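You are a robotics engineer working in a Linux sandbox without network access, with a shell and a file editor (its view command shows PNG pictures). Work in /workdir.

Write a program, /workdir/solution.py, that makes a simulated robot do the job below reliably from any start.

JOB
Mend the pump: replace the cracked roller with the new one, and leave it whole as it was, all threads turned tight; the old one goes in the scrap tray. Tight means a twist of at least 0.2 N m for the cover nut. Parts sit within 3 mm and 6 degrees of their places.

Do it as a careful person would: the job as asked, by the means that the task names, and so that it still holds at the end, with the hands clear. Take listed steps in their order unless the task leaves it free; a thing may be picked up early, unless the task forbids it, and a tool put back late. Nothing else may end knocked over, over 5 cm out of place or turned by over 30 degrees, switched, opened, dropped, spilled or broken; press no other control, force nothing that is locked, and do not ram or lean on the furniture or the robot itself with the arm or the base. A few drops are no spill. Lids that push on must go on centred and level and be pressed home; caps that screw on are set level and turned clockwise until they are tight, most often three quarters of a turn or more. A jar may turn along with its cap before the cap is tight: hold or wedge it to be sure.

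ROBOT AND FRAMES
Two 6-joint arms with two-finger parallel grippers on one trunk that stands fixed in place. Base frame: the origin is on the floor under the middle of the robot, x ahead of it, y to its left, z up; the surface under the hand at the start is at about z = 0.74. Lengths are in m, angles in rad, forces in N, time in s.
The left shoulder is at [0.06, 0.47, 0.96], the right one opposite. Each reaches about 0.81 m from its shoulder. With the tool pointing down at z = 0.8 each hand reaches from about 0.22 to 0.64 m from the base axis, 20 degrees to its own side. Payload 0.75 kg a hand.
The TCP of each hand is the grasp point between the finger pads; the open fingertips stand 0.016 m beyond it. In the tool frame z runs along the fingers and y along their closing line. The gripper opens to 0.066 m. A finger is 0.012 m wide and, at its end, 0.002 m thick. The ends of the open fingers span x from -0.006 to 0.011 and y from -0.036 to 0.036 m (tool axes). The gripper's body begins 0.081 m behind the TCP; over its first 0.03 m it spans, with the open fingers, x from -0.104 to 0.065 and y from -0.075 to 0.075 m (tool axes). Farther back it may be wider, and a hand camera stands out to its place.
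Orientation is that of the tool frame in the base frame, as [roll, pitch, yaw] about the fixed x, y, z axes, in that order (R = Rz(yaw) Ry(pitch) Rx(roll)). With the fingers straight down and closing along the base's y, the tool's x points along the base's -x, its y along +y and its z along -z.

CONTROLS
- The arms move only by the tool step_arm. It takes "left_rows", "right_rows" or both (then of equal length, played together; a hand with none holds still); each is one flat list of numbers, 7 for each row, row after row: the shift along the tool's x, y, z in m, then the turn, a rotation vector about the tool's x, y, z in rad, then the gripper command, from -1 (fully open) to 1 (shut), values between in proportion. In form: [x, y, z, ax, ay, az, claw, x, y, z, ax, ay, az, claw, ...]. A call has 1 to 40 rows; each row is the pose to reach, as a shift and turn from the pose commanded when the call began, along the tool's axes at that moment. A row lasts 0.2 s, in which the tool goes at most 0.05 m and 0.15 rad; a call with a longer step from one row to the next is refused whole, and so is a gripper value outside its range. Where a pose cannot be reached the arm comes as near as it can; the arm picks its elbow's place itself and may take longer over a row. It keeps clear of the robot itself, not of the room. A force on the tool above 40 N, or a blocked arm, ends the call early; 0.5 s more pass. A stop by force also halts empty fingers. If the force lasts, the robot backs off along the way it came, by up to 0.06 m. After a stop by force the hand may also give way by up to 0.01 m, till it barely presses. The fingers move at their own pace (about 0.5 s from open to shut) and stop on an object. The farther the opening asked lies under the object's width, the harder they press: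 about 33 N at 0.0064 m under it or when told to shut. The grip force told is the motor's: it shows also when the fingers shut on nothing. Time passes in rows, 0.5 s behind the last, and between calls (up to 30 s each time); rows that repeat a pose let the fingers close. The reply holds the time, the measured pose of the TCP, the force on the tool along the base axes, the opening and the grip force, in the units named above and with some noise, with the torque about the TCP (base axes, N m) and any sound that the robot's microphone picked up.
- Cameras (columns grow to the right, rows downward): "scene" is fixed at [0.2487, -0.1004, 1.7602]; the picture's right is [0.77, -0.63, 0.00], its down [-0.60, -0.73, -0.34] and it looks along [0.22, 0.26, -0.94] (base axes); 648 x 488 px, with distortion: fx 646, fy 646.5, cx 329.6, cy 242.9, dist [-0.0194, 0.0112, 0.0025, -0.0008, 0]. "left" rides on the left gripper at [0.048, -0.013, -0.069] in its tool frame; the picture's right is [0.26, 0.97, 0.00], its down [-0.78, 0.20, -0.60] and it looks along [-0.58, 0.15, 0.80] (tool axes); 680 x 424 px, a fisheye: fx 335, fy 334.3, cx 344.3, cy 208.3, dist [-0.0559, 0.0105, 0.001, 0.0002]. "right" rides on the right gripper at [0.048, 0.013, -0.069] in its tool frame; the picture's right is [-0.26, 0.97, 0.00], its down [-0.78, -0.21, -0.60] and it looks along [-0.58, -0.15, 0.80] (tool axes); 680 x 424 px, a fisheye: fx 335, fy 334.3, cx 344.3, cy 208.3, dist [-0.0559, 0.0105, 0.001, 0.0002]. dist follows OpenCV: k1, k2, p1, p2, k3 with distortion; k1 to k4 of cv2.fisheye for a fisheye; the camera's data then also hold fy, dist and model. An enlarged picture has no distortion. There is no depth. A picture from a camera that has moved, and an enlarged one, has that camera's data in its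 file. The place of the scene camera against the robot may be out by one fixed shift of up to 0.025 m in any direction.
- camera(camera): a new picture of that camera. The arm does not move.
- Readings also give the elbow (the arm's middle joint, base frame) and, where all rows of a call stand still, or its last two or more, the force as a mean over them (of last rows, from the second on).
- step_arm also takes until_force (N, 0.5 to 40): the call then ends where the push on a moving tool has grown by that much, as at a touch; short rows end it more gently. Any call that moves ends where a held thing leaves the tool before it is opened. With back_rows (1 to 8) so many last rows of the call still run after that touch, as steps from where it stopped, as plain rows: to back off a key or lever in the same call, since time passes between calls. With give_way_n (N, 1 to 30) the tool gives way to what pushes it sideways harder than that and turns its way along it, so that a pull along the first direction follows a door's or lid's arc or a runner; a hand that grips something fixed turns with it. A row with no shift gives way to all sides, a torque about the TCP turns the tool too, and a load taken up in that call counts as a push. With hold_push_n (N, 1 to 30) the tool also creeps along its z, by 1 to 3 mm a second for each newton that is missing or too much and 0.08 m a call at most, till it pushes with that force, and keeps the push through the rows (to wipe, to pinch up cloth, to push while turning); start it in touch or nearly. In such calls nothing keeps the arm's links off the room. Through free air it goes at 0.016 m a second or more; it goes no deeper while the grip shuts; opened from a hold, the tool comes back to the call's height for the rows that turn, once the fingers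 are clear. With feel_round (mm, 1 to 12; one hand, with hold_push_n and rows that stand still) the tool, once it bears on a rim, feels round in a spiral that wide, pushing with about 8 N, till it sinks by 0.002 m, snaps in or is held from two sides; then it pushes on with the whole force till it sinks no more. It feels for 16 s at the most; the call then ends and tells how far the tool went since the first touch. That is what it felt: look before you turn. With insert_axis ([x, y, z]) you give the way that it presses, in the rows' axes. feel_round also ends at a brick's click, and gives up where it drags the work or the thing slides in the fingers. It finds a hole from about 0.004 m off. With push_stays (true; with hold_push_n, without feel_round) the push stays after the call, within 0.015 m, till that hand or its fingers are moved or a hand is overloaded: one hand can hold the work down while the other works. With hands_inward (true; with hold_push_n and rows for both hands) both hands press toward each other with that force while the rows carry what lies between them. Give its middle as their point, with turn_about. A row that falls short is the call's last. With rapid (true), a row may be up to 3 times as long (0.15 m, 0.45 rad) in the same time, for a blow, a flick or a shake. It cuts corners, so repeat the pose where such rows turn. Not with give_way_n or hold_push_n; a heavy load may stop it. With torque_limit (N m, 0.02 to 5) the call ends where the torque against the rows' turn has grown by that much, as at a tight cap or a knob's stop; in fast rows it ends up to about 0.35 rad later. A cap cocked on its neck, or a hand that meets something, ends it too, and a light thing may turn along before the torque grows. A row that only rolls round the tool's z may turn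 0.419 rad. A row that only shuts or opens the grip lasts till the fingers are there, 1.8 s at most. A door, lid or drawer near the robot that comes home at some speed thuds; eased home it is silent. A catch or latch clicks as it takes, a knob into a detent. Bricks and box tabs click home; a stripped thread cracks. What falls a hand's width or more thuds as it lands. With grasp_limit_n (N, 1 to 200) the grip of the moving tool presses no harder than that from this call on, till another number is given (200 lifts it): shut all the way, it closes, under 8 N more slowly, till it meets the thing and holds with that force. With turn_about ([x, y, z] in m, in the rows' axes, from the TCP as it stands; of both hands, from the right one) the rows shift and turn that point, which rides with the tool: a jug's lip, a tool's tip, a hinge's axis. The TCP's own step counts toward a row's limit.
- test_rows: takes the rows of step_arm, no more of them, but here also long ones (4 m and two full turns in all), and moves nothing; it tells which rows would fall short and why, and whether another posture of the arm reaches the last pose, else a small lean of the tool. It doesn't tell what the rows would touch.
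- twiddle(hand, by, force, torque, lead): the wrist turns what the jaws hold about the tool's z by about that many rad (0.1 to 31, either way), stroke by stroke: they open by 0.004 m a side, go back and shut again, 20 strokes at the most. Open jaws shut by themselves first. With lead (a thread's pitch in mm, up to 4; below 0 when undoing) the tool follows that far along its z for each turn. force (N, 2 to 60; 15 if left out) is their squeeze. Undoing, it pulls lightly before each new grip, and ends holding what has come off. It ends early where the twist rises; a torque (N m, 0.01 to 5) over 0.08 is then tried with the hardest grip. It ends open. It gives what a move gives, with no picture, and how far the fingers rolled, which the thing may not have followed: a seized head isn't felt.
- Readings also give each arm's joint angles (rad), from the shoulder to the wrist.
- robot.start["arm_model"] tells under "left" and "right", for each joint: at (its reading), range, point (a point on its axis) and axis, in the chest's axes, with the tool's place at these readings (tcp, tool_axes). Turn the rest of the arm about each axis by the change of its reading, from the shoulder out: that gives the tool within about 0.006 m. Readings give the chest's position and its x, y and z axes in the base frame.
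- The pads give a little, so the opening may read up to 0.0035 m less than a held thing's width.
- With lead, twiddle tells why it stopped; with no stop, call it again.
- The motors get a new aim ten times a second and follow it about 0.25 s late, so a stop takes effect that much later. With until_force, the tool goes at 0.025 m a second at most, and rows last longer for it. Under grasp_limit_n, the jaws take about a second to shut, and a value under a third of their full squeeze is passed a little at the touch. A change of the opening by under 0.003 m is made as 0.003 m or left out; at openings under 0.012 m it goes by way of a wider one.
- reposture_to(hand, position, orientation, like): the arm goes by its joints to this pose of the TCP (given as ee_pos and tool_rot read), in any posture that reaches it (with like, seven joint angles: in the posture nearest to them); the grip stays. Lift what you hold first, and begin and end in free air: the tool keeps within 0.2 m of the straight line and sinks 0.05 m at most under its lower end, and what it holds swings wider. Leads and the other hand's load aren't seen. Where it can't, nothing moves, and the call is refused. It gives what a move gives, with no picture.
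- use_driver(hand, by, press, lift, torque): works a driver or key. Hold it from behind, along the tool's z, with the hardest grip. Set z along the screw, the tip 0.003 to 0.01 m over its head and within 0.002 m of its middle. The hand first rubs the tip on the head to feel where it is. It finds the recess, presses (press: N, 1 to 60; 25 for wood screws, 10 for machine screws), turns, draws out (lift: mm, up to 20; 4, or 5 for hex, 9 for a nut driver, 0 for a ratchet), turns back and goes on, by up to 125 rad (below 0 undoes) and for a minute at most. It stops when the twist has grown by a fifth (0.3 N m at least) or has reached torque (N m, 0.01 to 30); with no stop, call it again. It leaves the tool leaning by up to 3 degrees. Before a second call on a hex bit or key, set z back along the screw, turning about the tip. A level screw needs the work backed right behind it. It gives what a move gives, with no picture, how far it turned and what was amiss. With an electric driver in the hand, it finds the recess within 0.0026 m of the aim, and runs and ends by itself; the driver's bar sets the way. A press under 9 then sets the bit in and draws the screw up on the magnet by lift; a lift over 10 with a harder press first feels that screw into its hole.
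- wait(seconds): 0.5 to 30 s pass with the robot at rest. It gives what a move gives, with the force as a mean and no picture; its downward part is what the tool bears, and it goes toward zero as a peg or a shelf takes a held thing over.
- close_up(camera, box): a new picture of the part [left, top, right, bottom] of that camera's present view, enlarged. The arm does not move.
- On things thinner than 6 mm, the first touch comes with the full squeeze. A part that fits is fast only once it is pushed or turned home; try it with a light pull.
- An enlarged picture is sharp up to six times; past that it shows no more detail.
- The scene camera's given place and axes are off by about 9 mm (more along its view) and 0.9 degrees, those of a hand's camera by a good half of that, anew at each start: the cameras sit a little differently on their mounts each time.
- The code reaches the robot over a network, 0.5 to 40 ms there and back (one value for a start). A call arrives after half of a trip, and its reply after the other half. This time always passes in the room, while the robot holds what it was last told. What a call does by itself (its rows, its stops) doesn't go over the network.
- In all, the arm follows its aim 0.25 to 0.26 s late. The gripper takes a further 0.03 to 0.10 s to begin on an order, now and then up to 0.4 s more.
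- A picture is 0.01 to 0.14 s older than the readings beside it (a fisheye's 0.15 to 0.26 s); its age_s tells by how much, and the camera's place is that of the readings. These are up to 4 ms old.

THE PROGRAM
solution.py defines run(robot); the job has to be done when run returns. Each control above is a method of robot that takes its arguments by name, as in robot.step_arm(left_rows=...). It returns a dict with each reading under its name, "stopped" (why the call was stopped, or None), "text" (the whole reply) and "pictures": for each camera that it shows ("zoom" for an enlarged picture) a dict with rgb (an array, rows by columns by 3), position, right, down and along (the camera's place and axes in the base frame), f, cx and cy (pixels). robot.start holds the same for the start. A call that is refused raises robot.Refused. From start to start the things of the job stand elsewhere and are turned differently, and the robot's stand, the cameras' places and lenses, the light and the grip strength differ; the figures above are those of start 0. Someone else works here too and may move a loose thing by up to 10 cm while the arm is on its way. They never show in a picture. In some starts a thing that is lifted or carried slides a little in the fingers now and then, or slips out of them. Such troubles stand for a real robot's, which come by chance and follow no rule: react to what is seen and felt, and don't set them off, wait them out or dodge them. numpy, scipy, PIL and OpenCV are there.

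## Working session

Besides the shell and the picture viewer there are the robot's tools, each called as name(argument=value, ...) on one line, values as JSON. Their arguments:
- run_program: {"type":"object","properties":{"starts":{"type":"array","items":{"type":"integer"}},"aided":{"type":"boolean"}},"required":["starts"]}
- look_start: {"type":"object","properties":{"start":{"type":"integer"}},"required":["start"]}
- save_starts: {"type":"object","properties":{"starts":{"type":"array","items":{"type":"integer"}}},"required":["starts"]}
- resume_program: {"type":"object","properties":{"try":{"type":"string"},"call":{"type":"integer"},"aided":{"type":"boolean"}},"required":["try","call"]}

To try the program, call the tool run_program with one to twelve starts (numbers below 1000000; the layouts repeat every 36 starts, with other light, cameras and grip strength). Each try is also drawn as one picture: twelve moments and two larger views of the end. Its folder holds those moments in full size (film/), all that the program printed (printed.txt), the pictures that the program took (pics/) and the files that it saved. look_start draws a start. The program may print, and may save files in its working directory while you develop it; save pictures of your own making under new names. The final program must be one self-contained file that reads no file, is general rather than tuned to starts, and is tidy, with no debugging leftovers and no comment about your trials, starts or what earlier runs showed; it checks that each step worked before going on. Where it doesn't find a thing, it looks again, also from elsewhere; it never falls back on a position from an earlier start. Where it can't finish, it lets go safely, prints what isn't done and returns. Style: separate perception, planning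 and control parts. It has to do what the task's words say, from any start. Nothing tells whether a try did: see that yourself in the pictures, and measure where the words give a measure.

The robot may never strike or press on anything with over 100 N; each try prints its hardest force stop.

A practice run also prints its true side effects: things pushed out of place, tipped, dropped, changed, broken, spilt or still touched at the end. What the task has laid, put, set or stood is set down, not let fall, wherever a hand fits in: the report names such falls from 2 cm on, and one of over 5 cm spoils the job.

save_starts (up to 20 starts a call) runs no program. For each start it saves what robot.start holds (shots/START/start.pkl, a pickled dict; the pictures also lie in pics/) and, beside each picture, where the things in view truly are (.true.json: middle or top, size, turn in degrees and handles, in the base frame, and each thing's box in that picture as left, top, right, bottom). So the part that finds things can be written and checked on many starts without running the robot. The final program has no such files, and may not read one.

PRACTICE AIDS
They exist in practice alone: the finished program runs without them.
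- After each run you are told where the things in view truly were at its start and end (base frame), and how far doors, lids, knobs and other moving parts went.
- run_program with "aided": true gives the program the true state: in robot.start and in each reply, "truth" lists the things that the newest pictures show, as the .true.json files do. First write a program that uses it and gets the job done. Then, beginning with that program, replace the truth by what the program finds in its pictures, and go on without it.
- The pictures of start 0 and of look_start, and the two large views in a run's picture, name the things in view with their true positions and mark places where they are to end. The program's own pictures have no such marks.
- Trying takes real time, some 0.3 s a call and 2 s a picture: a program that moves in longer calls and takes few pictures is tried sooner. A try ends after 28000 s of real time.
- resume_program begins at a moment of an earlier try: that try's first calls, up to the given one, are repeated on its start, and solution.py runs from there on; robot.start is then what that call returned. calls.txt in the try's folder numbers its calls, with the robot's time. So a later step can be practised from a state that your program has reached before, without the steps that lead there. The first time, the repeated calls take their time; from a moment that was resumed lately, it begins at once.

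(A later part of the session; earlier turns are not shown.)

```bash
cd /workdir && cat src/e_scene.py src/f_plan.py
```

```text
# ============================================================================ perception: what lies where

PUMP, BENCH = "pump", "bench"
LANDMARKS = (NUT, COVER, CAP)
PADS = np.array([0.0, 0.0, 9 * MM])


class Mishap(Exception):
    """A step did not go as planned."""


@dataclass(eq=False)
class Part:
    """A loose thing, with its pose in the frame of its bearer: the pump, the bench, an arm or None (unknown).

    seat is its place in the pump, entry the height at which it meets its pin or stud on the way
    there, and heading the side of it, in its own frame, on which the hand's camera is to be.
    """
    name: str
    kind: Kind
    seat: Pose = None
    entry: float = 0.0
    heading: float = 270 * DEG
    bearer: object = None
    pose: Pose = None

    def fitted(self):
        self.bearer, self.pose = PUMP, self.seat
        return self


def spot(x, y, z):
    return Pose(np.array([x, y, z]) * MM)


def rounds(doubt, view, point):
    """Search ranges for a fit, from wide enough for this doubt down to two pixels."""
    pixels = 3 * math.sqrt(np.linalg.eigvalsh(doubt[:3, :3]).max()) * view.focal[0] / norm(point - view.pose.p)
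    first = float(np.clip(pixels, 8, 22))
    return (first, *np.geomspace(first, 2, 4 + int(first / 6)), 2)


class Scene:
    """What is known of the pump, its parts and the bare board. The see_ methods read the newest picture."""

    def __init__(self, robot, calibration):
        self.robot, self.calibration = robot, calibration
        self.arm = self.view = self.pump = None
        self.floor = np.zeros(GRID.shape[:2], np.float32)
        self.nuts = [Part(f"{name} cover nut", NUT, spot(side * STUD_X, 0, 100), STUD_TOP * MM, math.pi).fitted()
                     for name, side in (("left", -1), ("right", 1))]
        self.cover = Part("cover", COVER, spot(0, 0, 95), STUD_TOP * MM, math.pi).fitted()
        self.cap = Part("shaft cap", CAP, spot(0, 0, 133), SHAFT_TOP * MM).fitted()
        self.plate = Part("roller plate", PLATE, spot(0, 0, 112), SHAFT_TOP * MM).fitted()
        self.spare = Part("new roller", ROLLER, entry=PIN_TOP * MM)
        self.cracked = Part("cracked roller", CRACKED_ROLLER, entry=PIN_TOP * MM)
        self.tray = Part("scrap tray", TRAY)
        self.parts = [*self.nuts, self.cover, self.cap, self.plate, self.spare, self.cracked, self.tray]

    @property
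    def level(self):
        return self.calibration.pump().p[2]

    @property
    def pump_height(self):
        return max([SHAFT_TOP * MM] + [part.pose.p[2] + part.kind.height * MM
                                       for part in self.parts if part.bearer == PUMP])

    def frame(self, bearer):
        return self.pump if bearer == PUMP else Pose() if bearer == BENCH else bearer.pose

    def pose_of(self, part):
        return self.frame(part.bearer) @ part.pose

    def put(self, part, bearer, pose):
        part.bearer, part.pose = bearer, self.frame(bearer).inverse() @ pose

    def held_by(self, arm):
        return next((part for part in self.parts if part.bearer is arm), None)

    def pump_solids(self, but=None):
        """The drive and what sits in it; the shiny parts, which have play, only hide things."""
        return DRIVE.solids + [replace(prism.moved(*part.pose.p / MM), weight=prism.weight * (part.kind in LANDMARKS))
                               for part in self.parts for prism in part.kind.prisms
                               if part.bearer == PUMP and part is not but]

    def loose_bodies(self, bearers, but=None):
        return [Body(part.kind.solids, self.pose_of(part)) for part in self.parts
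                if part.bearer in bearers and part is not but]

    def fingers(self):
        return Body(finger_hulls(self.arm.opening), self.arm.pose)

    def hiders(self, but=None):
        pump = [Body(self.pump_solids(but), self.pump)] if self.pump else []
        return [self.fingers(), *pump, *self.loose_bodies((BENCH, self.arm), but)]

    def see_mount(self, arm, earlier):
        """Find how the camera sits on the hand; tells how well the fingertips showed.

        They show best against the lightest background of this picture and the earlier ones, which it joins.
        """
        picture = self.robot.close_up(camera=arm.side, box=[180, 40, 510, 370])["pictures"]["zoom"]
        earlier.append(picture["rgb"])
        view = View({**picture, "rgb": np.max(earlier, axis=0)}, arm.read_pose.inverse() @ camera_pose(picture))
        mount, fit = fit_mount([view], arm.opening)
        return fit.share, mount

    def look(self, arm, aside=None):
        """Take a picture and tell whether the pump shows in it. aside is a part whose place in it is in doubt."""
        picture = self.robot.camera(camera=arm.side)["pictures"][arm.side]
        self.arm, self.view = arm, View(picture, self.calibration.camera(arm.side, arm.q))
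        seen = self.see_pump(aside)
        if self.pump:
            votes = Chart(self.view, self.level, self.hiders()).layer("board", 0)
            near = np.linalg.norm(GRID - self.view.pose.p[:2], axis=2) < 1.3 * (self.view.pose.p[2] - self.level)
            self.floor = np.where(near & (np.abs(votes) > 0.5), votes, self.floor)
        return seen

    def see_pump(self, aside):
        """Fit the pump where it stood; if it is not there, wherever its colours show."""
        calibration = self.calibration
        state, doubt = calibration.state, calibration.doubt
        for shift, turn, pose in self.pump_guesses():
            calibration.doubt_pump(shift, turn, pose)
            if self.fit_pump(aside, 200 if pose else 60):
                return True
            calibration.state, calibration.doubt = state, doubt
        return False

    def pump_guesses(self):
        if self.pump:
            yield 0.7 * MM, 0.5 * DEG, None
            yield 5 * MM, 3 * DEG, None
        yaw = self.pump.yaw if self.pump else -math.pi / 2
        chart = Chart(self.view, self.level, [self.fingers(), *self.loose_bodies((self.arm,))])
        for score, pose in chart.match(DRIVE, count=2):
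            if score > 0.25:
                yield 15 * MM, 6 * DEG, Pose(pose.p, rot_z(yaw + wrap(pose.yaw - yaw, math.pi)))

    def fit_pump(self, aside, least):
        arm, view, guess = self.arm, self.view, self.calibration.pump()
        pivot = guess((0, 0, 0.1))
        slopes, doubt = self.calibration.expectation(arm.side, arm.q, pivot)
        others = [self.fingers(), *self.loose_bodies((BENCH, arm))]
        if aside and aside.bearer == PUMP:
            others.append(Body(aside.kind.solids, guess @ aside.pose))
        fit = fit_body(Body(self.pump_solids(aside), guess), others, [view], doubt, pivot, rounds(doubt, view, pivot))
        if fit.share < 0.68 or fit.count < least or fit.surprise(doubt) > 35:
            return False
        self.calibration.learn(slopes, doubt, fit)
        seen = view.pose.inverse() @ fit.pose
        view.pose = self.calibration.camera(arm.side, arm.q)
        self.pump = view.pose @ seen
        return True

    def fit_part(self, part, pose, doubt, pivot):
        """The pose at which the part shows near this one or, more plainly, somewhat farther off; else None."""
        symmetry = part.kind.symmetry
        turns = np.arange(-5, 5) * symmetry / 10 if 0 < symmetry < math.pi and part.bearer == BENCH else [0]
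        hiders = self.hiders(part)
        for doubt, least in ((doubt, 0.6), (9 * doubt, 0.72)):
            fit = max((fit_body(Body(part.kind.solids, pose.spun(turn)), hiders, [self.view], doubt, pivot,
                                rounds(doubt, self.view, pivot)) for turn in turns), key=lambda fit: fit.count)
            if fit.share > least and fit.count >= 20 and fit.surprise(doubt) < 30:
                return fit.pose
        return None

    def see_on_bench(self, part):
        """Measure the place of a thing that stands on the board; if it has been moved, search the picture."""
        if part.bearer == BENCH and self.see_standing(part, part.pose):
            return True
        last = part.pose if part.bearer == BENCH else None
        chart = Chart(self.view, self.level, self.hiders(part))
        for score, pose in chart.match(part.kind, self.board() - 1.0, count=5):
            if last and part.kind.symmetry:
                pose = pose.spun(last.yaw + wrap(pose.yaw - last.yaw, part.kind.symmetry) - pose.yaw)
            if score > 0.4 and self.see_standing(part, pose):
                return True
        return False

    def see_standing(self, part, pose):
        top = pose((0, 0, part.kind.height * MM))
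        slack = 1.5 * MM + 0.015 * norm(top - self.view.pose.p)
        doubt = spread(np.array([slack, slack, 1.2 * MM]), np.array([0.3, 0.3, 4]) * DEG)
        found = self.fit_part(part, Pose([*pose.p[:2], self.level], rot_z(pose.yaw)), doubt, top)
        if found:
            self.put(part, BENCH, found)
        return bool(found)

    def see_in_hand(self, part):
        """Measure how a thing sits in the fingers."""
        tool = self.arm.pose
        doubt = spread(np.array([1.5, 0.5, 1.5]) * MM, np.array([0.7, 2, 1.2]) * DEG, tool.R)
        found = self.fit_part(part, self.pose_of(part), doubt, tool(PADS))
        if found:
            self.put(part, self.arm, found)
        return bool(found)

    def see_on_pump(self, part):
        """How far a part lies from its seat, along the pump's axes; None if it does not show there."""
        pose = self.pose_of(part)
        doubt = spread(np.array([0.8, 0.8, 2.5]) * MM, np.array([0.7, 0.7, 2]) * DEG)
        found = self.fit_part(part, pose, doubt, pose((0, 0, part.kind.height * MM)))
        return found and self.pump.inverse()(found.p) - part.seat.p

    def see_rollers(self):
        """Find how the rotor stands and which of its rollers is the worn, brown one."""
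        chart = Chart(self.view, self.level, [self.fingers()])
        face = np.column_stack([circle(7.5, 12), np.full(12, 112)])

        def likeness(turn):
            return np.mean([chart.vote(tint, self.pump((face + (*pin, 0)) * MM @ rot_z(turn).T))
                            for tint, pin in zip(("brown", "light", "light"), PINS)])

        turn = max(np.arange(-180, 180, 3) * DEG, key=likeness)
        if likeness(turn) < 0.4:
            return False
        kinds = (CRACKED_ROLLER, ROLLER, ROLLER)
        rotor = [solid.moved(*pin, 82) for kind, pin in zip(kinds, PINS) for solid in kind.solids]
        fit = fit_body(Body(rotor, self.pump @ Pose().spun(turn)), [self.fingers(), Body(DRIVE.solids, self.pump)],
                       [self.view], spread(0.5 * MM, np.array([0.1, 0.1, 6]) * DEG), self.pump((0, 0, 0.112)),
                       (12, 8, 5, 3, 2, 2))
        if fit.share < 0.6:
            return False
        rotor = Pose().spun((self.pump.inverse() @ fit.pose).yaw)
        self.cracked.seat, *sound = (rotor @ spot(*pin, 82) for pin in PINS)
        self.spare.seat = self.cracked.fitted().seat
        self.parts += [Part("roller", ROLLER, seat).fitted() for seat in sound]
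        self.plate.seat = self.plate.seat.spun(wrap(rotor.yaw, PLATE.symmetry))
        return True

    def board(self):
        """The cells of the grid that lie on the board."""
        bare = ndimage.binary_opening(self.floor > 0, iterations=3)
        labels, count = ndimage.label(bare)
        sizes = ndimage.sum(bare, labels, np.arange(count + 1))
        cells = np.argwhere(sizes[labels] > 0.1 * sizes.max())[:, ::-1].astype(np.int32)
        board = np.zeros(bare.shape, np.uint8)
        if len(cells):
            cv2.fillConvexPoly(board, cv2.convexHull(cells), 1)
        return board > 0


# ============================================================================ planning

SPARE_REACH = 13 * MM
MOST_SLIDE = 42 * MM
HOVER = 40 * MM
STROKE = 60 * DEG
VIEWPOINTS = {
    "left": [(0.27, 0.17, 180), (0.42, 0.40, 90), (0.27, 0.02, 180), (0.27, 0.36, 180), (0.48, 0.22, 90),
             (0.42, 0.14, -90)],
    "right": [(0.27, -0.02, 180), (0.42, -0.12, -90), (0.27, -0.15, 180)],
}
REST = {"left": Pose((0.30, 0.42, 1.08), upright(math.pi)), "right": Pose((0.30, -0.35, 1.08), upright(math.pi))}
ROTOR = Prism("steel", 29, 82, PIN_TOP)
CLUTTER_HEIGHT = 75 * MM


def clearance(points, bodies):
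    """How far each point is from the nearest body, taking these as solid down to the board."""
    least = np.full(len(points), np.inf)
    for body in bodies:
        local = body.pose.inverse()(points) / MM
        for solid in body.solids:
            if isinstance(solid, Prism):
                aside, above = solid.distance(local), local[:, 2] - solid.top
                gap = np.where((aside > 0) & (above > 0), np.hypot(aside, above), np.maximum(aside, above))
                least = np.minimum(least, gap * MM)
    return least


def at_cells(values, points):
    """The values of a map of the bench under these points."""
    cells = np.clip(np.round((points[:, :2] - GRID[0, 0]) / CELL).astype(int), 0, np.array(values.shape) - 1)
    return values[cells[:, 0], cells[:, 1]]


def grip_pose(part, pose, heading, lean=0.0):
    """The tool's pose for holding a part that stands at pose; the hand leans about its closing line."""
    tool = Pose(pose((0, 0, part.kind.grip_level * MM)), upright(heading))
    return tool.turned(tool.R[:, 1] * lean, tool(PADS))


def wide_enough(part):
    return (part.kind.width + 12) * MM


class Planner:
    """Chooses poses and ways for one arm from what is known of the scene."""

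    def __init__(self, arm, scene):
        self.arm, self.scene = arm, scene

    def viewpoints(self):
        return [self.within_reach(Pose((x, y, 1.05), upright(heading * DEG)))
                for x, y, heading in VIEWPOINTS[self.arm.side]]

    def inward(self, point):
        """The heading from a point to the shoulder."""
        x, y, _ = self.arm.chain.shoulder - point
        return math.atan2(y, x)

    def leaning_out(self, pose, angle, about=(0, 0, 0)):
        return pose.turned(rot_z(self.inward(pose.p)) @ (0, angle, 0), pose(about))

    def within_reach(self, pose, about=(0, 0, 0)):
        """The same place for a point of the tool, with the hand leaning as far as it must to get there."""
        poses = (self.leaning_out(pose, lean * DEG, about) for lean in np.arange(0, 45, 0.5))
        return next((pose for pose in poses if self.arm.chain.spare_reach(pose) > SPARE_REACH), pose)

    def reaches(self, pose, spare=SPARE_REACH):
        if self.arm.chain.spare_reach(pose) < spare:
            return False
        q = wrap(self.arm.joints_for(pose, self.arm.q + wrap(pose.yaw - self.arm.pose.yaw) * ROLL))
        low, high = self.arm.chain.range.T
        margin = np.array([0.1, 0.08, 0.1, 0.1, 0.1, 0.3])
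        return bool(np.all((q > low + margin) & (q < high - margin)))

    def obstacles(self, but=None):
        scene = self.scene
        return [Body([*scene.pump_solids(but), ROTOR], scene.pump), *scene.loose_bodies((BENCH,), but)]

    def hand_room(self, tool, opening, obstacles, board):
        """The least gap between the hand and the things, less what the hand may be off at that point."""
        local = hand_points(opening)
        points = tool(local)
        height = points[:, 2] - self.scene.level
        over_clutter = ~at_cells(board, points) & (local[:, 2] < -0.06)
        gaps = np.minimum(clearance(points, obstacles), np.where(over_clutter, height - CLUTTER_HEIGHT, 10 * height))
        return float(np.min(gaps - 0.04 * np.linalg.norm(local, axis=1)))

    def route(self, target):
        """Up over everything, across and straight down."""
        start, scene = self.arm.pose, self.scene
        if norm((target.p - start.p)[:2]) < 15 * MM and norm(difference(target, start)[3:]) < 12 * DEG:
            return [target]
        held = scene.held_by(self.arm)
        hang = max(18 * MM, held.pose.p[2] + 0.1 * held.kind.radius * MM) if held else 18 * MM
        level = scene.level + scene.pump_height + 22 * MM + hang
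        return [self.within_reach(pose.raised(level - pose.p[2])) for pose in (start, target)
                if pose.p[2] < level] + [target]

    def upright_grip(self, part):
        pose = self.scene.pump @ (part.pose if part.bearer == PUMP else part.seat)
        heading = pose.yaw + part.heading
        return grip_pose(part, pose, heading + math.pi * (abs(wrap(heading - self.inward(pose.p))) > 125 * DEG))

    def seat_grip(self, part):
        """The tool's pose for a part in the pump."""
        return self.within_reach(self.upright_grip(part), PADS)

    def seated(self, part):
        """The pose in which the held part is to sit in the pump, turned so that the hand has its usual heading."""
        seat = self.scene.pump @ part.seat
        turn = wrap(self.upright_grip(part).yaw - (seat @ part.pose.inverse()).yaw)
        symmetry = part.kind.symmetry
        return seat.spun(round(turn / symmetry) * symmetry if symmetry else turn)

    def grasp(self, part, pose, most_lean=24 * DEG, obstacles=None):
        """The best way to take a thing that stands on the board at this pose, or None."""
        obstacles, board = obstacles or self.obstacles(part), self.scene.board()
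        symmetry = part.kind.symmetry
        if symmetry:
            first = pose.yaw + part.heading
            turns = wrap(np.arange(0, 2 * math.pi - 0.01, symmetry))
        else:
            first, turns = self.inward(pose.p), np.arange(-150, 151, 6) * DEG
        leans = [lean for lean in np.arange(-24, 25, 4) * DEG if abs(lean) <= most_lean + 1e-6]
        best, least = None, np.inf
        for cost, turn, lean in sorted((0.1 * abs(turn) + 5 * abs(lean), turn, lean) for turn in turns for lean in leans):
            tool = grip_pose(part, pose, first + turn, lean)
            if cost < least and self.arm.chain.spare_reach(tool) > SPARE_REACH:
                room = self.hand_room(tool, wide_enough(part), obstacles, board)
                cost += 60 * max(0.0, 8 * MM - room)
                if room > 1 * MM and cost < least and self.reaches(tool):
                    best, least = tool, cost
        return best

    def bare_places(self, part, obstacles, gap, radius):
        """Poses on the bare board where a thing has this gap to its neighbours, nearest to the pump first."""
        scene = self.scene
        room = ndimage.distance_transform_edt((scene.floor > 0) & scene.board()) * CELL
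        skin = np.vstack([prism.skin()[::4] for prism in part.kind.prisms]) * (MM, MM, 0)
        places = np.column_stack([GRID[::3, ::3].reshape(-1, 2), np.full(room[::3, ::3].size, scene.level)])
        far = np.linalg.norm((places - self.arm.chain.shoulder)[:, :2], axis=1)
        places = places[(far > 0.24) & (far < radius) & (at_cells(room, places) > 20 * MM)
                        & (clearance(places, obstacles) > gap + 10 * MM)]
        heading = part.pose.inverse().yaw if part.bearer is self.arm else part.heading
        for place in places[np.argsort(np.linalg.norm(places - scene.pump.p, axis=1))]:
            for turn in sorted(np.arange(-135, 136, 22.5) * DEG, key=abs):
                pose = Pose(place, rot_z(self.inward(place) + turn - heading))
                if at_cells(room, pose(skin)).min() > 7 * MM and clearance(pose(skin), obstacles).min() > gap:
                    yield pose
                elif part.kind is not COVER:
                    break

    def parking(self, part, taker=None):
        """Where to set a part down so that this arm can take it again, or the other arm's planner, the taker."""
        scene, board = self.scene, self.scene.board()
        obstacles = self.obstacles(part)
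        if scene.cover.bearer == PUMP and part is not scene.cover:
            obstacles.append(Body(COVER.solids, self.parking(scene.cover)))
        grip = part.pose.inverse() if part.bearer is self.arm else grip_pose(part, Pose(), part.heading)
        for gap, room, radius in ((24, 8, 0.53), (16, 5, 0.56), (10, 2, 0.63)):
            for pose in self.bare_places(part, obstacles, gap * MM, radius):
                tool = self.within_reach(pose @ grip) if taker else pose @ grip
                if (self.arm.chain.spare_reach(tool) > SPARE_REACH
                        and angle_between(tool.axis, (pose @ grip).axis) < 12 * DEG
                        and (not taker or taker.arm.chain.spare_reach(taker.leaning_out(pose @ grip, 15 * DEG)) > 0)
                        and self.hand_room(tool, wide_enough(part), obstacles, board) > room * MM
                        and self.reaches(tool) and self.leaves_way(part, pose, obstacles, taker or self)):
                    return tool @ grip.inverse()
        raise Mishap(f"there is no room to set down the {part.name}")

    def leaves_way(self, part, pose, obstacles, taker):
        """Whether a part set down here can be taken again, and the new roller as well."""
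        spare = self.scene.spare
        if not taker.grasp(part, pose, 0 if taker is self else 24 * DEG, obstacles):
            return False
        if spare.bearer != BENCH or part is spare:
            return True
        return clearance(spare.pose.p[None], [Body(part.kind.solids, pose)])[0] > (35 + 0.5 * part.kind.height) * MM

    def scrap_pose(self, part):
        """The tool's pose that has the held thing on the tray's floor, or None if that is out of reach."""
        tray, obstacles, board = self.scene.tray.pose, self.obstacles(self.scene.tray), self.scene.board()
        grip, options = part.pose.inverse(), []
        for x, y in ((0, 0), (20, 0), (-20, 0), *mirrored((15, 10))):
            place = tray(np.array([x, y, TRAY_FLOOR]) * MM)
            for turn in np.arange(-120, 121, 30) * DEG:
                plumb = Pose(place, rot_z(self.inward(place) + turn - grip.yaw)) @ grip
                tool = self.within_reach(plumb)
                tilt = angle_between((tool @ part.pose).axis, UP)
                foot = (tool @ part.pose).p - UP * part.kind.radius * MM * math.sin(tilt)
                tool = tool.shifted((place - foot) * (0.5, 0.5, 1))
                if tilt < 32 * DEG and self.reaches(tool, SPARE_REACH / 2):
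                    room = self.hand_room(tool, wide_enough(part), obstacles, board)
                    options.append((tilt + 0.05 * abs(turn) + 0.003 * math.hypot(x, y) - 40 * min(room, 8 * MM),
                                    room, tool))
        options = [option for option in options if option[1] > 1 * MM]
        return min(options, key=lambda option: option[0])[2] if options else None

    def slide_needed(self, slid):
        """How far to draw the pump along its length so that the hand can stand about upright on the far nut.

        With what it has slid already, the pump stays near its place, on the board and clear of the things.
        """
        scene, chain = self.scene, self.arm.chain
        grip, way = self.upright_grip(scene.nuts[1]), -scene.pump.R[:, 0] * (1, 1, 0)
        if chain.spare_reach(self.leaning_out(grip, 2 * DEG)) > SPARE_REACH:
            return 0 * way
        rim = scene.pump(DRIVE.solids[0].skin() * (MM, MM, 0))
        board, things, length = scene.board(), scene.loose_bodies((BENCH,)), 0.0
        gap = min(12 * MM, clearance(rim, things).min())
        while (chain.spare_reach(grip.shifted(length * way)) < SPARE_REACH and norm(slid + length * way) < MOST_SLIDE
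               and clearance(rim + length * way, things).min() >= gap
               and at_cells(board, rim + length * way).mean() > 0.7):
            length += 1 * MM
        return length * way
```

```bash
cd /workdir && cat src/g_arm.py src/h_hand.py
```

```text
# ============================================================================ control: one arm

FULL_OPENING = 0.066
SHUT = 0.0
SHOULDER, ROLL = np.eye(6)[[1, 5]]


class Arm:
    """Moves one hand to true poses, making up for the sag and the friction of its joints."""
    FRICTION = np.array([1.8, 12.5, 4.0, 0.8, 0.7, 1.0]) * 1e-3
    CAUTION = np.array([20.0, 20.0, 30.0, 10.0, 15.0, 40.0]) * 1e-3

    def __init__(self, robot, side, calibration):
        self.robot, self.side, self.calibration = robot, side, calibration
        self.chain = calibration.chains[side]
        self.sag, self.ways = np.zeros(6), np.zeros(6)
        self.grip = FULL_OPENING
        self.read(robot.start)
        self.aim = self.q.copy()

    def read(self, reply):
        def value(name):
            return np.array(reply[f"{self.side}_{name}"], float)

        self.reply = reply
        self.read_pose = Pose(value("ee_pos"), Rotation.from_euler("xyz", value("tool_rot")).as_matrix())
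        self.q = self.chain.inverse(self.read_pose, value("joint angles")[self.chain.used])
        self.opening, self.squeeze = float(value("gripper_width")), float(value("gripper_force"))
        self.force, self.torque = value("ft_force"), value("ft_torque")

    @property
    def pose(self):
        return self.calibration.tool(self.side, self.q)

    def joints_for(self, pose, near=None):
        """The joint readings at which the tool truly has this pose."""
        near = self.q if near is None else near
        true = self.chain.inverse(pose, near + self.calibration.joint_errors(self.side, near))
        return true - self.calibration.joint_errors(self.side, true)

    def send(self, aims, grips=None, may_stop=False, **options):
        """Play joint aims as rows and tell whether they ran to the end. After a stop the aim is where the arm rests."""
        origin = self.chain.forward(self.aim)[0].inverse()
        grips = [self.grip] * len(aims) if grips is None else grips
        rows = []
        for aim, grip in zip(aims, grips):
            step = origin @ self.chain.forward(aim)[0]
            rows += [*step.p, *rotvec(step.R), np.clip(1 - 2 * grip / FULL_OPENING, -1, 1)]
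        reply = self.robot.step_arm(**{f"{self.side}_rows": [round(float(x), 6) for x in rows]}, **options)
        self.read(reply)
        stopped = reply["stopped"] or ("out of reach" if "out of reach" in reply["text"] else None)
        self.aim, self.grip = (self.q if stopped else aims[-1]).copy(), grips[-1]
        if stopped and not may_stop:
            raise Mishap(stopped)
        return not stopped

    def line(self, target, step):
        """Joint readings along a straight line to the target, eased in and out.

        The wrist rolls the way that stays inside its range.
        """
        start, q = self.pose, self.q
        tilt = rotvec(swing(start.axis, target.axis))
        tilted = Pose(target.p, rot(tilt) @ start.R)
        roll = wrap(self.joints_for(target)[5]) - self.joints_for(tilted)[5]
        count = max(1, math.ceil(max(norm(target.p - start.p) / step, math.hypot(norm(tilt), roll) / 0.13)))
        weights = np.ones(count) if count < 3 else np.concatenate([[0.5], np.ones(count - 1), [0.5]])
        path = []
        for part in np.cumsum(weights) / weights.sum():
            q = self.joints_for(Pose(start.p + part * (target.p - start.p), rot(part * tilt) @ start.R), q)
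            path.append(q + part * roll * ROLL)
        return path

    def against_friction(self, path):
        """Aims that lead each joint by its friction the way that it has to go."""
        turning_point, aims = self.q, []
        for q in path:
            ahead = (q - turning_point) * self.ways > 0
            going = ahead | (np.abs(q - turning_point) > 0.7e-3)
            self.ways = np.where(going, np.sign(q - turning_point), self.ways)
            turning_point = np.where(going, q, turning_point)
            aims.append(q + self.sag + self.ways * self.FRICTION)
        return aims

    def follow(self, path, rest=1, free=True):
        """Go along a path; in free air, learn the sag from where the joints come to rest."""
        aims = self.against_friction(path)
        lead = difference(self.chain.forward(aims[0])[0], self.chain.forward(self.aim)[0])
        count = math.ceil(max(norm(lead[:3]) / 0.04, norm(lead[3:]) / 0.14, 1))
        aims = [*np.linspace(self.aim, aims[0], count + 1)[1:-1], *aims, *aims[-1:] * rest]
        for first in range(0, len(aims), 40):
            self.send(aims[first:first + 40])
        if free and rest:
            self.sag = np.clip(self.aim - self.q - self.ways * self.FRICTION, -0.05, 0.05)

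    def move(self, target, step=0.03, rest=2, free=True):
        self.follow(self.line(target, step), rest, free)

    def settle(self, target, within=0.6 * MM, height=1.5 * MM, tries=6):
        """Go to a pose and correct till the readings agree with it."""
        change = difference(target, self.pose)
        if norm(change[:3]) > 5 * MM or norm(change[3:]) > 2 * DEG:
            self.move(target, 0.012)
        scale = 1 / np.array([within, within, height, 0.8 * DEG, 0.8 * DEG, 0.8 * DEG])
        for _ in range(tries):
            miss = difference(target, self.pose) * scale
            if max(norm(miss[:2]), abs(miss[2]), norm(miss[3:])) < 1:
                return
            slopes = self.chain.forward(self.q)[1] * scale[:, None]
            change = np.linalg.solve(slopes.T @ slopes + np.diag(self.CAUTION ** -2), slopes.T @ miss)
            self.follow([self.q + 0.85 * change])
        if norm(difference(target, self.pose)[:3]) > 4 * MM:
            raise Mishap("the hand does not get to its place")

    def swung(self, q, height):
        """These joint readings, with the hand so much higher by a turn of the shoulder alone."""
        return q + SHOULDER * height / self.chain.forward(q)[1][2, 1]

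    def sink(self, depth):
        """Lower the hand by the shoulder alone, so that its way does not depend on which joints stick."""
        rows = max(1, math.ceil(depth / (2.5 * MM)))
        self.follow(np.linspace(self.q, self.swung(self.q, -depth), rows + 1)[1:], free=False)

    def drag(self, shift):
        """Pull a heavy thing sideways; the aim goes on ahead for as long as the hand stays behind."""
        goal, ahead = self.pose.p + shift, self.pose
        while (goal - self.pose.p) @ unit(shift) > 1 * MM and norm(ahead.p - self.pose.p) < 45 * MM:
            ahead = ahead.shifted(4 * MM * unit(goal - self.pose.p + 3 * unit(shift) * MM))
            if not self.send(self.against_friction([self.joints_for(ahead)]), may_stop=True):
                return

    def slack(self):
        """The aim at which no joint pushes either way."""
        self.ways = np.zeros(6)
        return self.q + self.sag

    def set_grip(self, opening, rows=1):
        self.send([self.aim] * rows, [opening] * rows)

    def let_go(self, opening):
        """Take the strain off, then open."""
        self.send([self.slack()] * 4, [self.grip] * 2 + [opening] * 2, may_stop=True)
        if self.opening < opening - 3 * MM:
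            self.set_grip(opening, 3)


# ============================================================================ control: the skills of a hand

THREAD = 6 * MM
STROKES_PER_THREAD = 36
TIGHT, TIGHT_ENOUGH = 0.32, 0.235
NUDGES = np.vstack([np.zeros((2, 2)), circle(1.5 * MM, 4)[[0, 2, 1, 3]]])


class Hand:
    """What one hand can do. Each skill raises Mishap where it does not come off."""

    def __init__(self, arm, scene):
        self.arm, self.scene, self.plan = arm, scene, Planner(arm, scene)

    # ---- going and looking

    def travel(self, target):
        *way, last = self.plan.route(target) if self.scene.pump else [target]
        for pose in way:
            self.arm.move(pose, rest=0)
        self.arm.move(last, 0.02, rest=3)

    def rise(self, height):
        self.arm.move(self.plan.within_reach(self.arm.pose.raised(height)), 0.01)

    def rest(self):
        self.travel(REST[self.arm.side])

    def calibrate(self):
        """Find how the camera sits on the hand, against a background on which the fingertips show."""
        if self.arm.side in self.scene.calibration.mounts:
            return
        self.arm.set_grip(FULL_OPENING)
        fits, pictures = [], []
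        for pose in self.plan.viewpoints():
            self.travel(pose)
            fits.append(self.scene.see_mount(self.arm, pictures))
            if len(fits) > 1 and fits[-1][0] > 0.94:
                break
        self.scene.calibration.mounts[self.arm.side] = max(fits[1:], key=lambda fit: fit[0])[1]

    def search(self, *things, views=1):
        """Look from one viewpoint after another till these things have been seen, and the pump so many times."""
        missing = list(things)
        for pose in self.plan.viewpoints():
            self.travel(pose)
            views -= self.scene.look(self.arm)
            missing = [thing for thing in missing if not (self.scene.pump and self.scene.see_on_bench(thing))]
            if not missing and views <= 0:
                return
        raise Mishap(f"the {missing[0].name if missing else 'pump'} is not to be found")

    def look_at_pump(self, aside=None):
        if not self.scene.look(self.arm, aside):
            raise Mishap("the pump does not show")
        held = self.scene.held_by(self.arm)
        if held:
            self.check_grip(held)
            self.scene.see_in_hand(held)

    def look_at(self, thing):
        self.scene.look(self.arm)
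        if not self.scene.see_on_bench(thing):
            thing.bearer = None
            raise Mishap(f"the {thing.name} is no longer where it was")

    def close_in(self, goal, look):
        """Go to a pose that depends on what is seen, till a look from there agrees with it."""
        for _ in range(4):
            target = goal()
            self.travel(self.plan.within_reach(target))
            look()
            if norm((goal().p - target.p)[:2]) < 7 * MM:
                return
        raise Mishap("the goal keeps moving")

    def over_seat(self, part):
        self.arm.set_grip(wide_enough(part))
        self.close_in(lambda: self.plan.seat_grip(part).raised(HOVER), lambda: self.look_at_pump(part))

    # ---- taking and putting

    def check_grip(self, part):
        if abs(self.arm.opening - part.kind.width * MM) > 3 * MM:
            raise Mishap(f"the {part.name} is not in the fingers as it should be")

    def grip(self, part, goal, look):
        """Come down round a part, make sure that it is still there, and shut the fingers on it."""
        target = goal()
        self.arm.settle(target.raised(20 * MM), within=1.2 * MM, height=3 * MM)
        self.arm.settle(target)
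        look()
        if norm(goal().p - target.p) > 4 * MM:
            raise Mishap(f"the {part.name} has moved")
        self.arm.settle(goal())
        self.arm.set_grip(SHUT, 3)
        self.check_grip(part)

    def hold(self, part):
        pose = self.scene.pose_of(part)
        self.scene.put(part, self.arm, pose)
        part.pose = part.pose.shifted(part.pose.p * (0, -1, 0))

    def foot_level(self, part):
        return self.scene.pump.inverse()(self.scene.pose_of(part).p)[2]

    def take_from_pump(self, part):
        self.over_seat(part)
        self.grip(part, lambda: self.plan.seat_grip(part), lambda: self.look_at_pump(part))
        self.hold(part)
        self.draw_off(part)

    def draw_off(self, part):
        """Lift a part straight off its pin or stud."""
        start = self.arm.pose
        for _ in range(12):
            if self.foot_level(part) > part.entry + 4 * MM:
                return self.check_grip(part)
            risen = self.arm.pose.p[2] - start.p[2]
            self.arm.move(start.raised(risen + (5 if risen < 4 * MM else 10) * MM), 0.003, rest=1)
        raise Mishap(f"the {part.name} does not come off")

    def take_from_bench(self, part):
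        """Pick a part up; tells whether the hand could stand upright for it."""
        def goal():
            nonlocal chosen, standing
            if not chosen or norm(part.pose.p - standing.p) > 6 * MM:
                chosen, standing = self.plan.grasp(part, part.pose), part.pose
            if not chosen:
                raise Mishap(f"there is no way to get at the {part.name}")
            return chosen.shifted(part.pose.p - standing.p).spun(
                wrap(part.pose.yaw - standing.yaw, part.kind.symmetry) if part.kind.symmetry else 0)

        if part.bearer != BENCH:
            self.search(part)
        chosen = standing = None
        self.arm.set_grip(wide_enough(part))
        self.close_in(lambda: goal().raised(HOVER), lambda: self.look_at(part))
        self.grip(part, goal, lambda: self.look_at(part))
        self.hold(part)
        self.rise(25 * MM)
        self.check_grip(part)
        return angle_between(chosen.axis, -UP) < 3 * DEG

    def set_down(self, part, tool):
        """Lower the held part till the ground takes it, at about this pose of the tool, and let go."""
        self.travel(self.plan.within_reach(tool.raised(22 * MM)))
        self.check_grip(part)
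        self.arm.settle(tool.raised(7 * MM), within=2 * MM, height=2 * MM)
        for depth in np.arange(0, 17, 2) * MM:
            before = self.arm.pose.p[2]
            self.arm.move(tool.raised(-depth), 0.003, rest=1, free=False)
            if before - self.arm.pose.p[2] < 0.8 * MM and self.arm.pose.p[2] - tool.p[2] + depth > 2.5 * MM:
                break
        self.check_grip(part)
        pose = self.scene.pose_of(part)
        self.arm.let_go(wide_enough(part))
        self.scene.put(part, BENCH, Pose(pose.p, swing(pose.axis, UP) @ pose.R))
        self.rise(HOVER)

    def park(self, part, taker=None):
        self.set_down(part, self.plan.parking(part, taker) @ part.pose.inverse())
        self.look_at(part)

    def put_in_pump(self, part, above_seat=0.0, push=6 * MM):
        """Lead the held part over its pin or stud and down to rest; push is how far the aim may lead it."""
        def tool(level, nudge=(0, 0)):
            seated = self.plan.seated(part).shifted((*nudge, level - part.seat.p[2]))
            return self.plan.within_reach(seated @ part.pose.inverse(), part.pose.p)

        rest = part.seat.p[2] + above_seat
        self.close_in(lambda: tool(self.scene.pump_height + 22 * MM), self.look_at_pump)
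        for nudge in NUDGES:
            self.close_in(lambda: tool(part.entry + 12 * MM), self.look_at_pump)
            if self.lower(part, partial(tool, nudge=nudge), rest, push):
                break
            self.draw_off(part)
        else:
            raise Mishap(f"the {part.name} does not go on")
        self.check_grip(part)
        self.arm.let_go(wide_enough(part))
        part.bearer, part.pose = PUMP, part.seat.raised(above_seat)

    def lower(self, part, tool, rest, push):
        """Go down in stages; tells whether the part got to rest rather than stood on something."""
        arm = self.arm
        ready = arm.swung(arm.joints_for(tool(part.entry - 1 * MM)), 5.5 * MM)
        arm.settle(self.scene.calibration.tool(arm.side, ready), within=0.5 * MM, tries=10)
        level = part.entry - 4 * MM
        arm.sink(self.foot_level(part) - level)
        if self.foot_level(part) > part.entry - 2 * MM:
            level -= 2.5 * MM
            arm.sink(self.foot_level(part) - level)
        while True:
            foot = self.foot_level(part)
            if foot - level > (push if foot < part.entry - 1.5 * MM else 5 * MM) or level < rest - push + 4 * MM:
                return abs(foot - rest) < 2.5 * MM
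            level = min(max(level - 6 * MM, rest - 2.5 * MM), level - 2.5 * MM)
            arm.move(tool(level), 0.003, rest=1, free=False)

    def offset_from_seat(self, part):
        """How far a part is from its seat, seen from where the hand is or else from a little higher."""
        for _ in range(3):
            self.look_at_pump(part)
            offset = self.scene.see_on_pump(part)
            if offset is not None:
                return offset
            self.rise(15 * MM)
        raise Mishap(f"the {part.name} does not show in its place")

    def check_home(self, part):
        self.rise(20 * MM)
        offset = self.offset_from_seat(part)
        if norm(offset[:2]) > 2.5 * MM or abs(offset[2]) > 1.8 * MM:
            part.pose = part.seat.shifted(offset)
            raise Mishap(f"the {part.name} is not home")

    # ---- turning the nuts

    def nut_height(self, nut):
        nut.pose = nut.seat.raised(float(np.clip(self.offset_from_seat(nut)[2], 0, THREAD)))
        return nut.pose.p[2] - nut.seat.p[2]

    def begin_stroke(self, nut, way):
        """Open fingers round the nut, turned back by half a stroke; way is 1 to undo and -1 to do up."""
        self.arm.settle(self.plan.seat_grip(nut) @ Pose().spun(way * STROKE / 2))
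        return self.arm.slack()

    def spin(self, nut, way, strokes=4):
        """Turn a nut by some quick strokes of the wrist, with a light grip."""
        start = self.begin_stroke(nut, way)
        aims = [start + way * STROKE * third / 3 * ROLL for third in (0, 1, 2, 3, 3, 3, 2, 1, 0, 0)]
        grips = [(NUT.width - (4 if way > 0 else 2.5)) * MM] * 5 + [(NUT.width + 7) * MM] * 5
        if not self.arm.send(aims * strokes, grips * strokes, may_stop=True):
            self.arm.let_go(grips[-1])

    def unscrew(self, nut):
        """Turn a nut till it has risen by its thread and rises no more."""
        self.over_seat(nut)
        self.arm.settle(self.plan.seat_grip(nut))
        height = self.nut_height(nut)
        for _ in range(14):
            before = height
            self.spin(nut, 1)
            self.spin(nut, 1)
            height = self.nut_height(nut)
            if height > THREAD - 1 * MM and height - before < 0.6 * MM:
                return
        raise Mishap(f"the {nut.name} does not come loose")

    def run_down(self, nut):
        """Spin a nut down to within about a turn of its seat."""
        for _ in range(12):
            left = int((self.nut_height(nut) - 1 * MM) / THREAD * STROKES_PER_THREAD)
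            if left < 3:
                return
            for strokes in (min(left, 4), min(left - 4, 4)):
                if strokes > 0:
                    self.spin(nut, -1, strokes)
        raise Mishap(f"the {nut.name} does not take its thread")

    def tighten(self, nut):
        """Turn a nut stroke by stroke till it meets the cover, then slowly till it is tight."""
        bearing = False
        for _ in range(24):
            start, twist = self.begin_stroke(nut, -1), 0.0
            idle = np.mean([self.twist_after(0) for _ in range(6)]) if bearing else 0.0
            self.arm.send([start] * 3, [SHUT] * 3)
            self.check_grip(nut)
            if bearing:
                twist = self.wring(idle)
                bearing = twist > 0.12
            else:
                aims = [start - STROKE * sixth / 6 * ROLL for sixth in range(1, 7)]
                bearing = not self.arm.send(aims, may_stop=True, torque_limit=0.15)
            self.arm.let_go((NUT.width + 7) * MM)
            if twist >= TIGHT_ENOUGH:
                nut.fitted()
                return
        raise Mishap(f"the {nut.name} does not get tight")

    def twist_after(self, turn):
        """Roll the wrist clockwise and tell the twist against it (N m)."""
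        self.arm.send([self.arm.aim - turn * ROLL] * 3)
        return -self.arm.torque @ self.arm.read_pose.axis

    def wring(self, idle):
        """Twist the gripped nut in small steps till it is tight or the twist grows no more; tells the most twist."""
        twists, means = [], []
        for _ in range(int(STROKE / (1.5 * DEG))):
            twists.append(self.twist_after(1.5 * DEG) - idle)
            means.append(sum(twists[-3:]) / 3)
            if means[-1] > TIGHT or max(means) > TIGHT_ENOUGH and np.argmax(means) < len(means) - 8:
                break
        return float(max(means))

    def slide_pump(self, shift):
        """Draw the pump over the board by its near nut."""
        nut = self.scene.nuts[0]
        self.over_seat(nut)
        self.grip(nut, lambda: self.plan.seat_grip(nut), lambda: self.look_at_pump(nut))
        start = self.arm.pose
        self.arm.drag(shift)
        self.arm.let_go(wide_enough(nut))
        self.scene.pump = self.scene.pump.shifted((self.arm.pose.p - start.p) * (1, 1, 0))
        self.scene.calibration.doubt_pump(4 * MM, 3 * DEG, self.scene.pump)
        self.rise(HOVER)
        self.look_at_pump()
```

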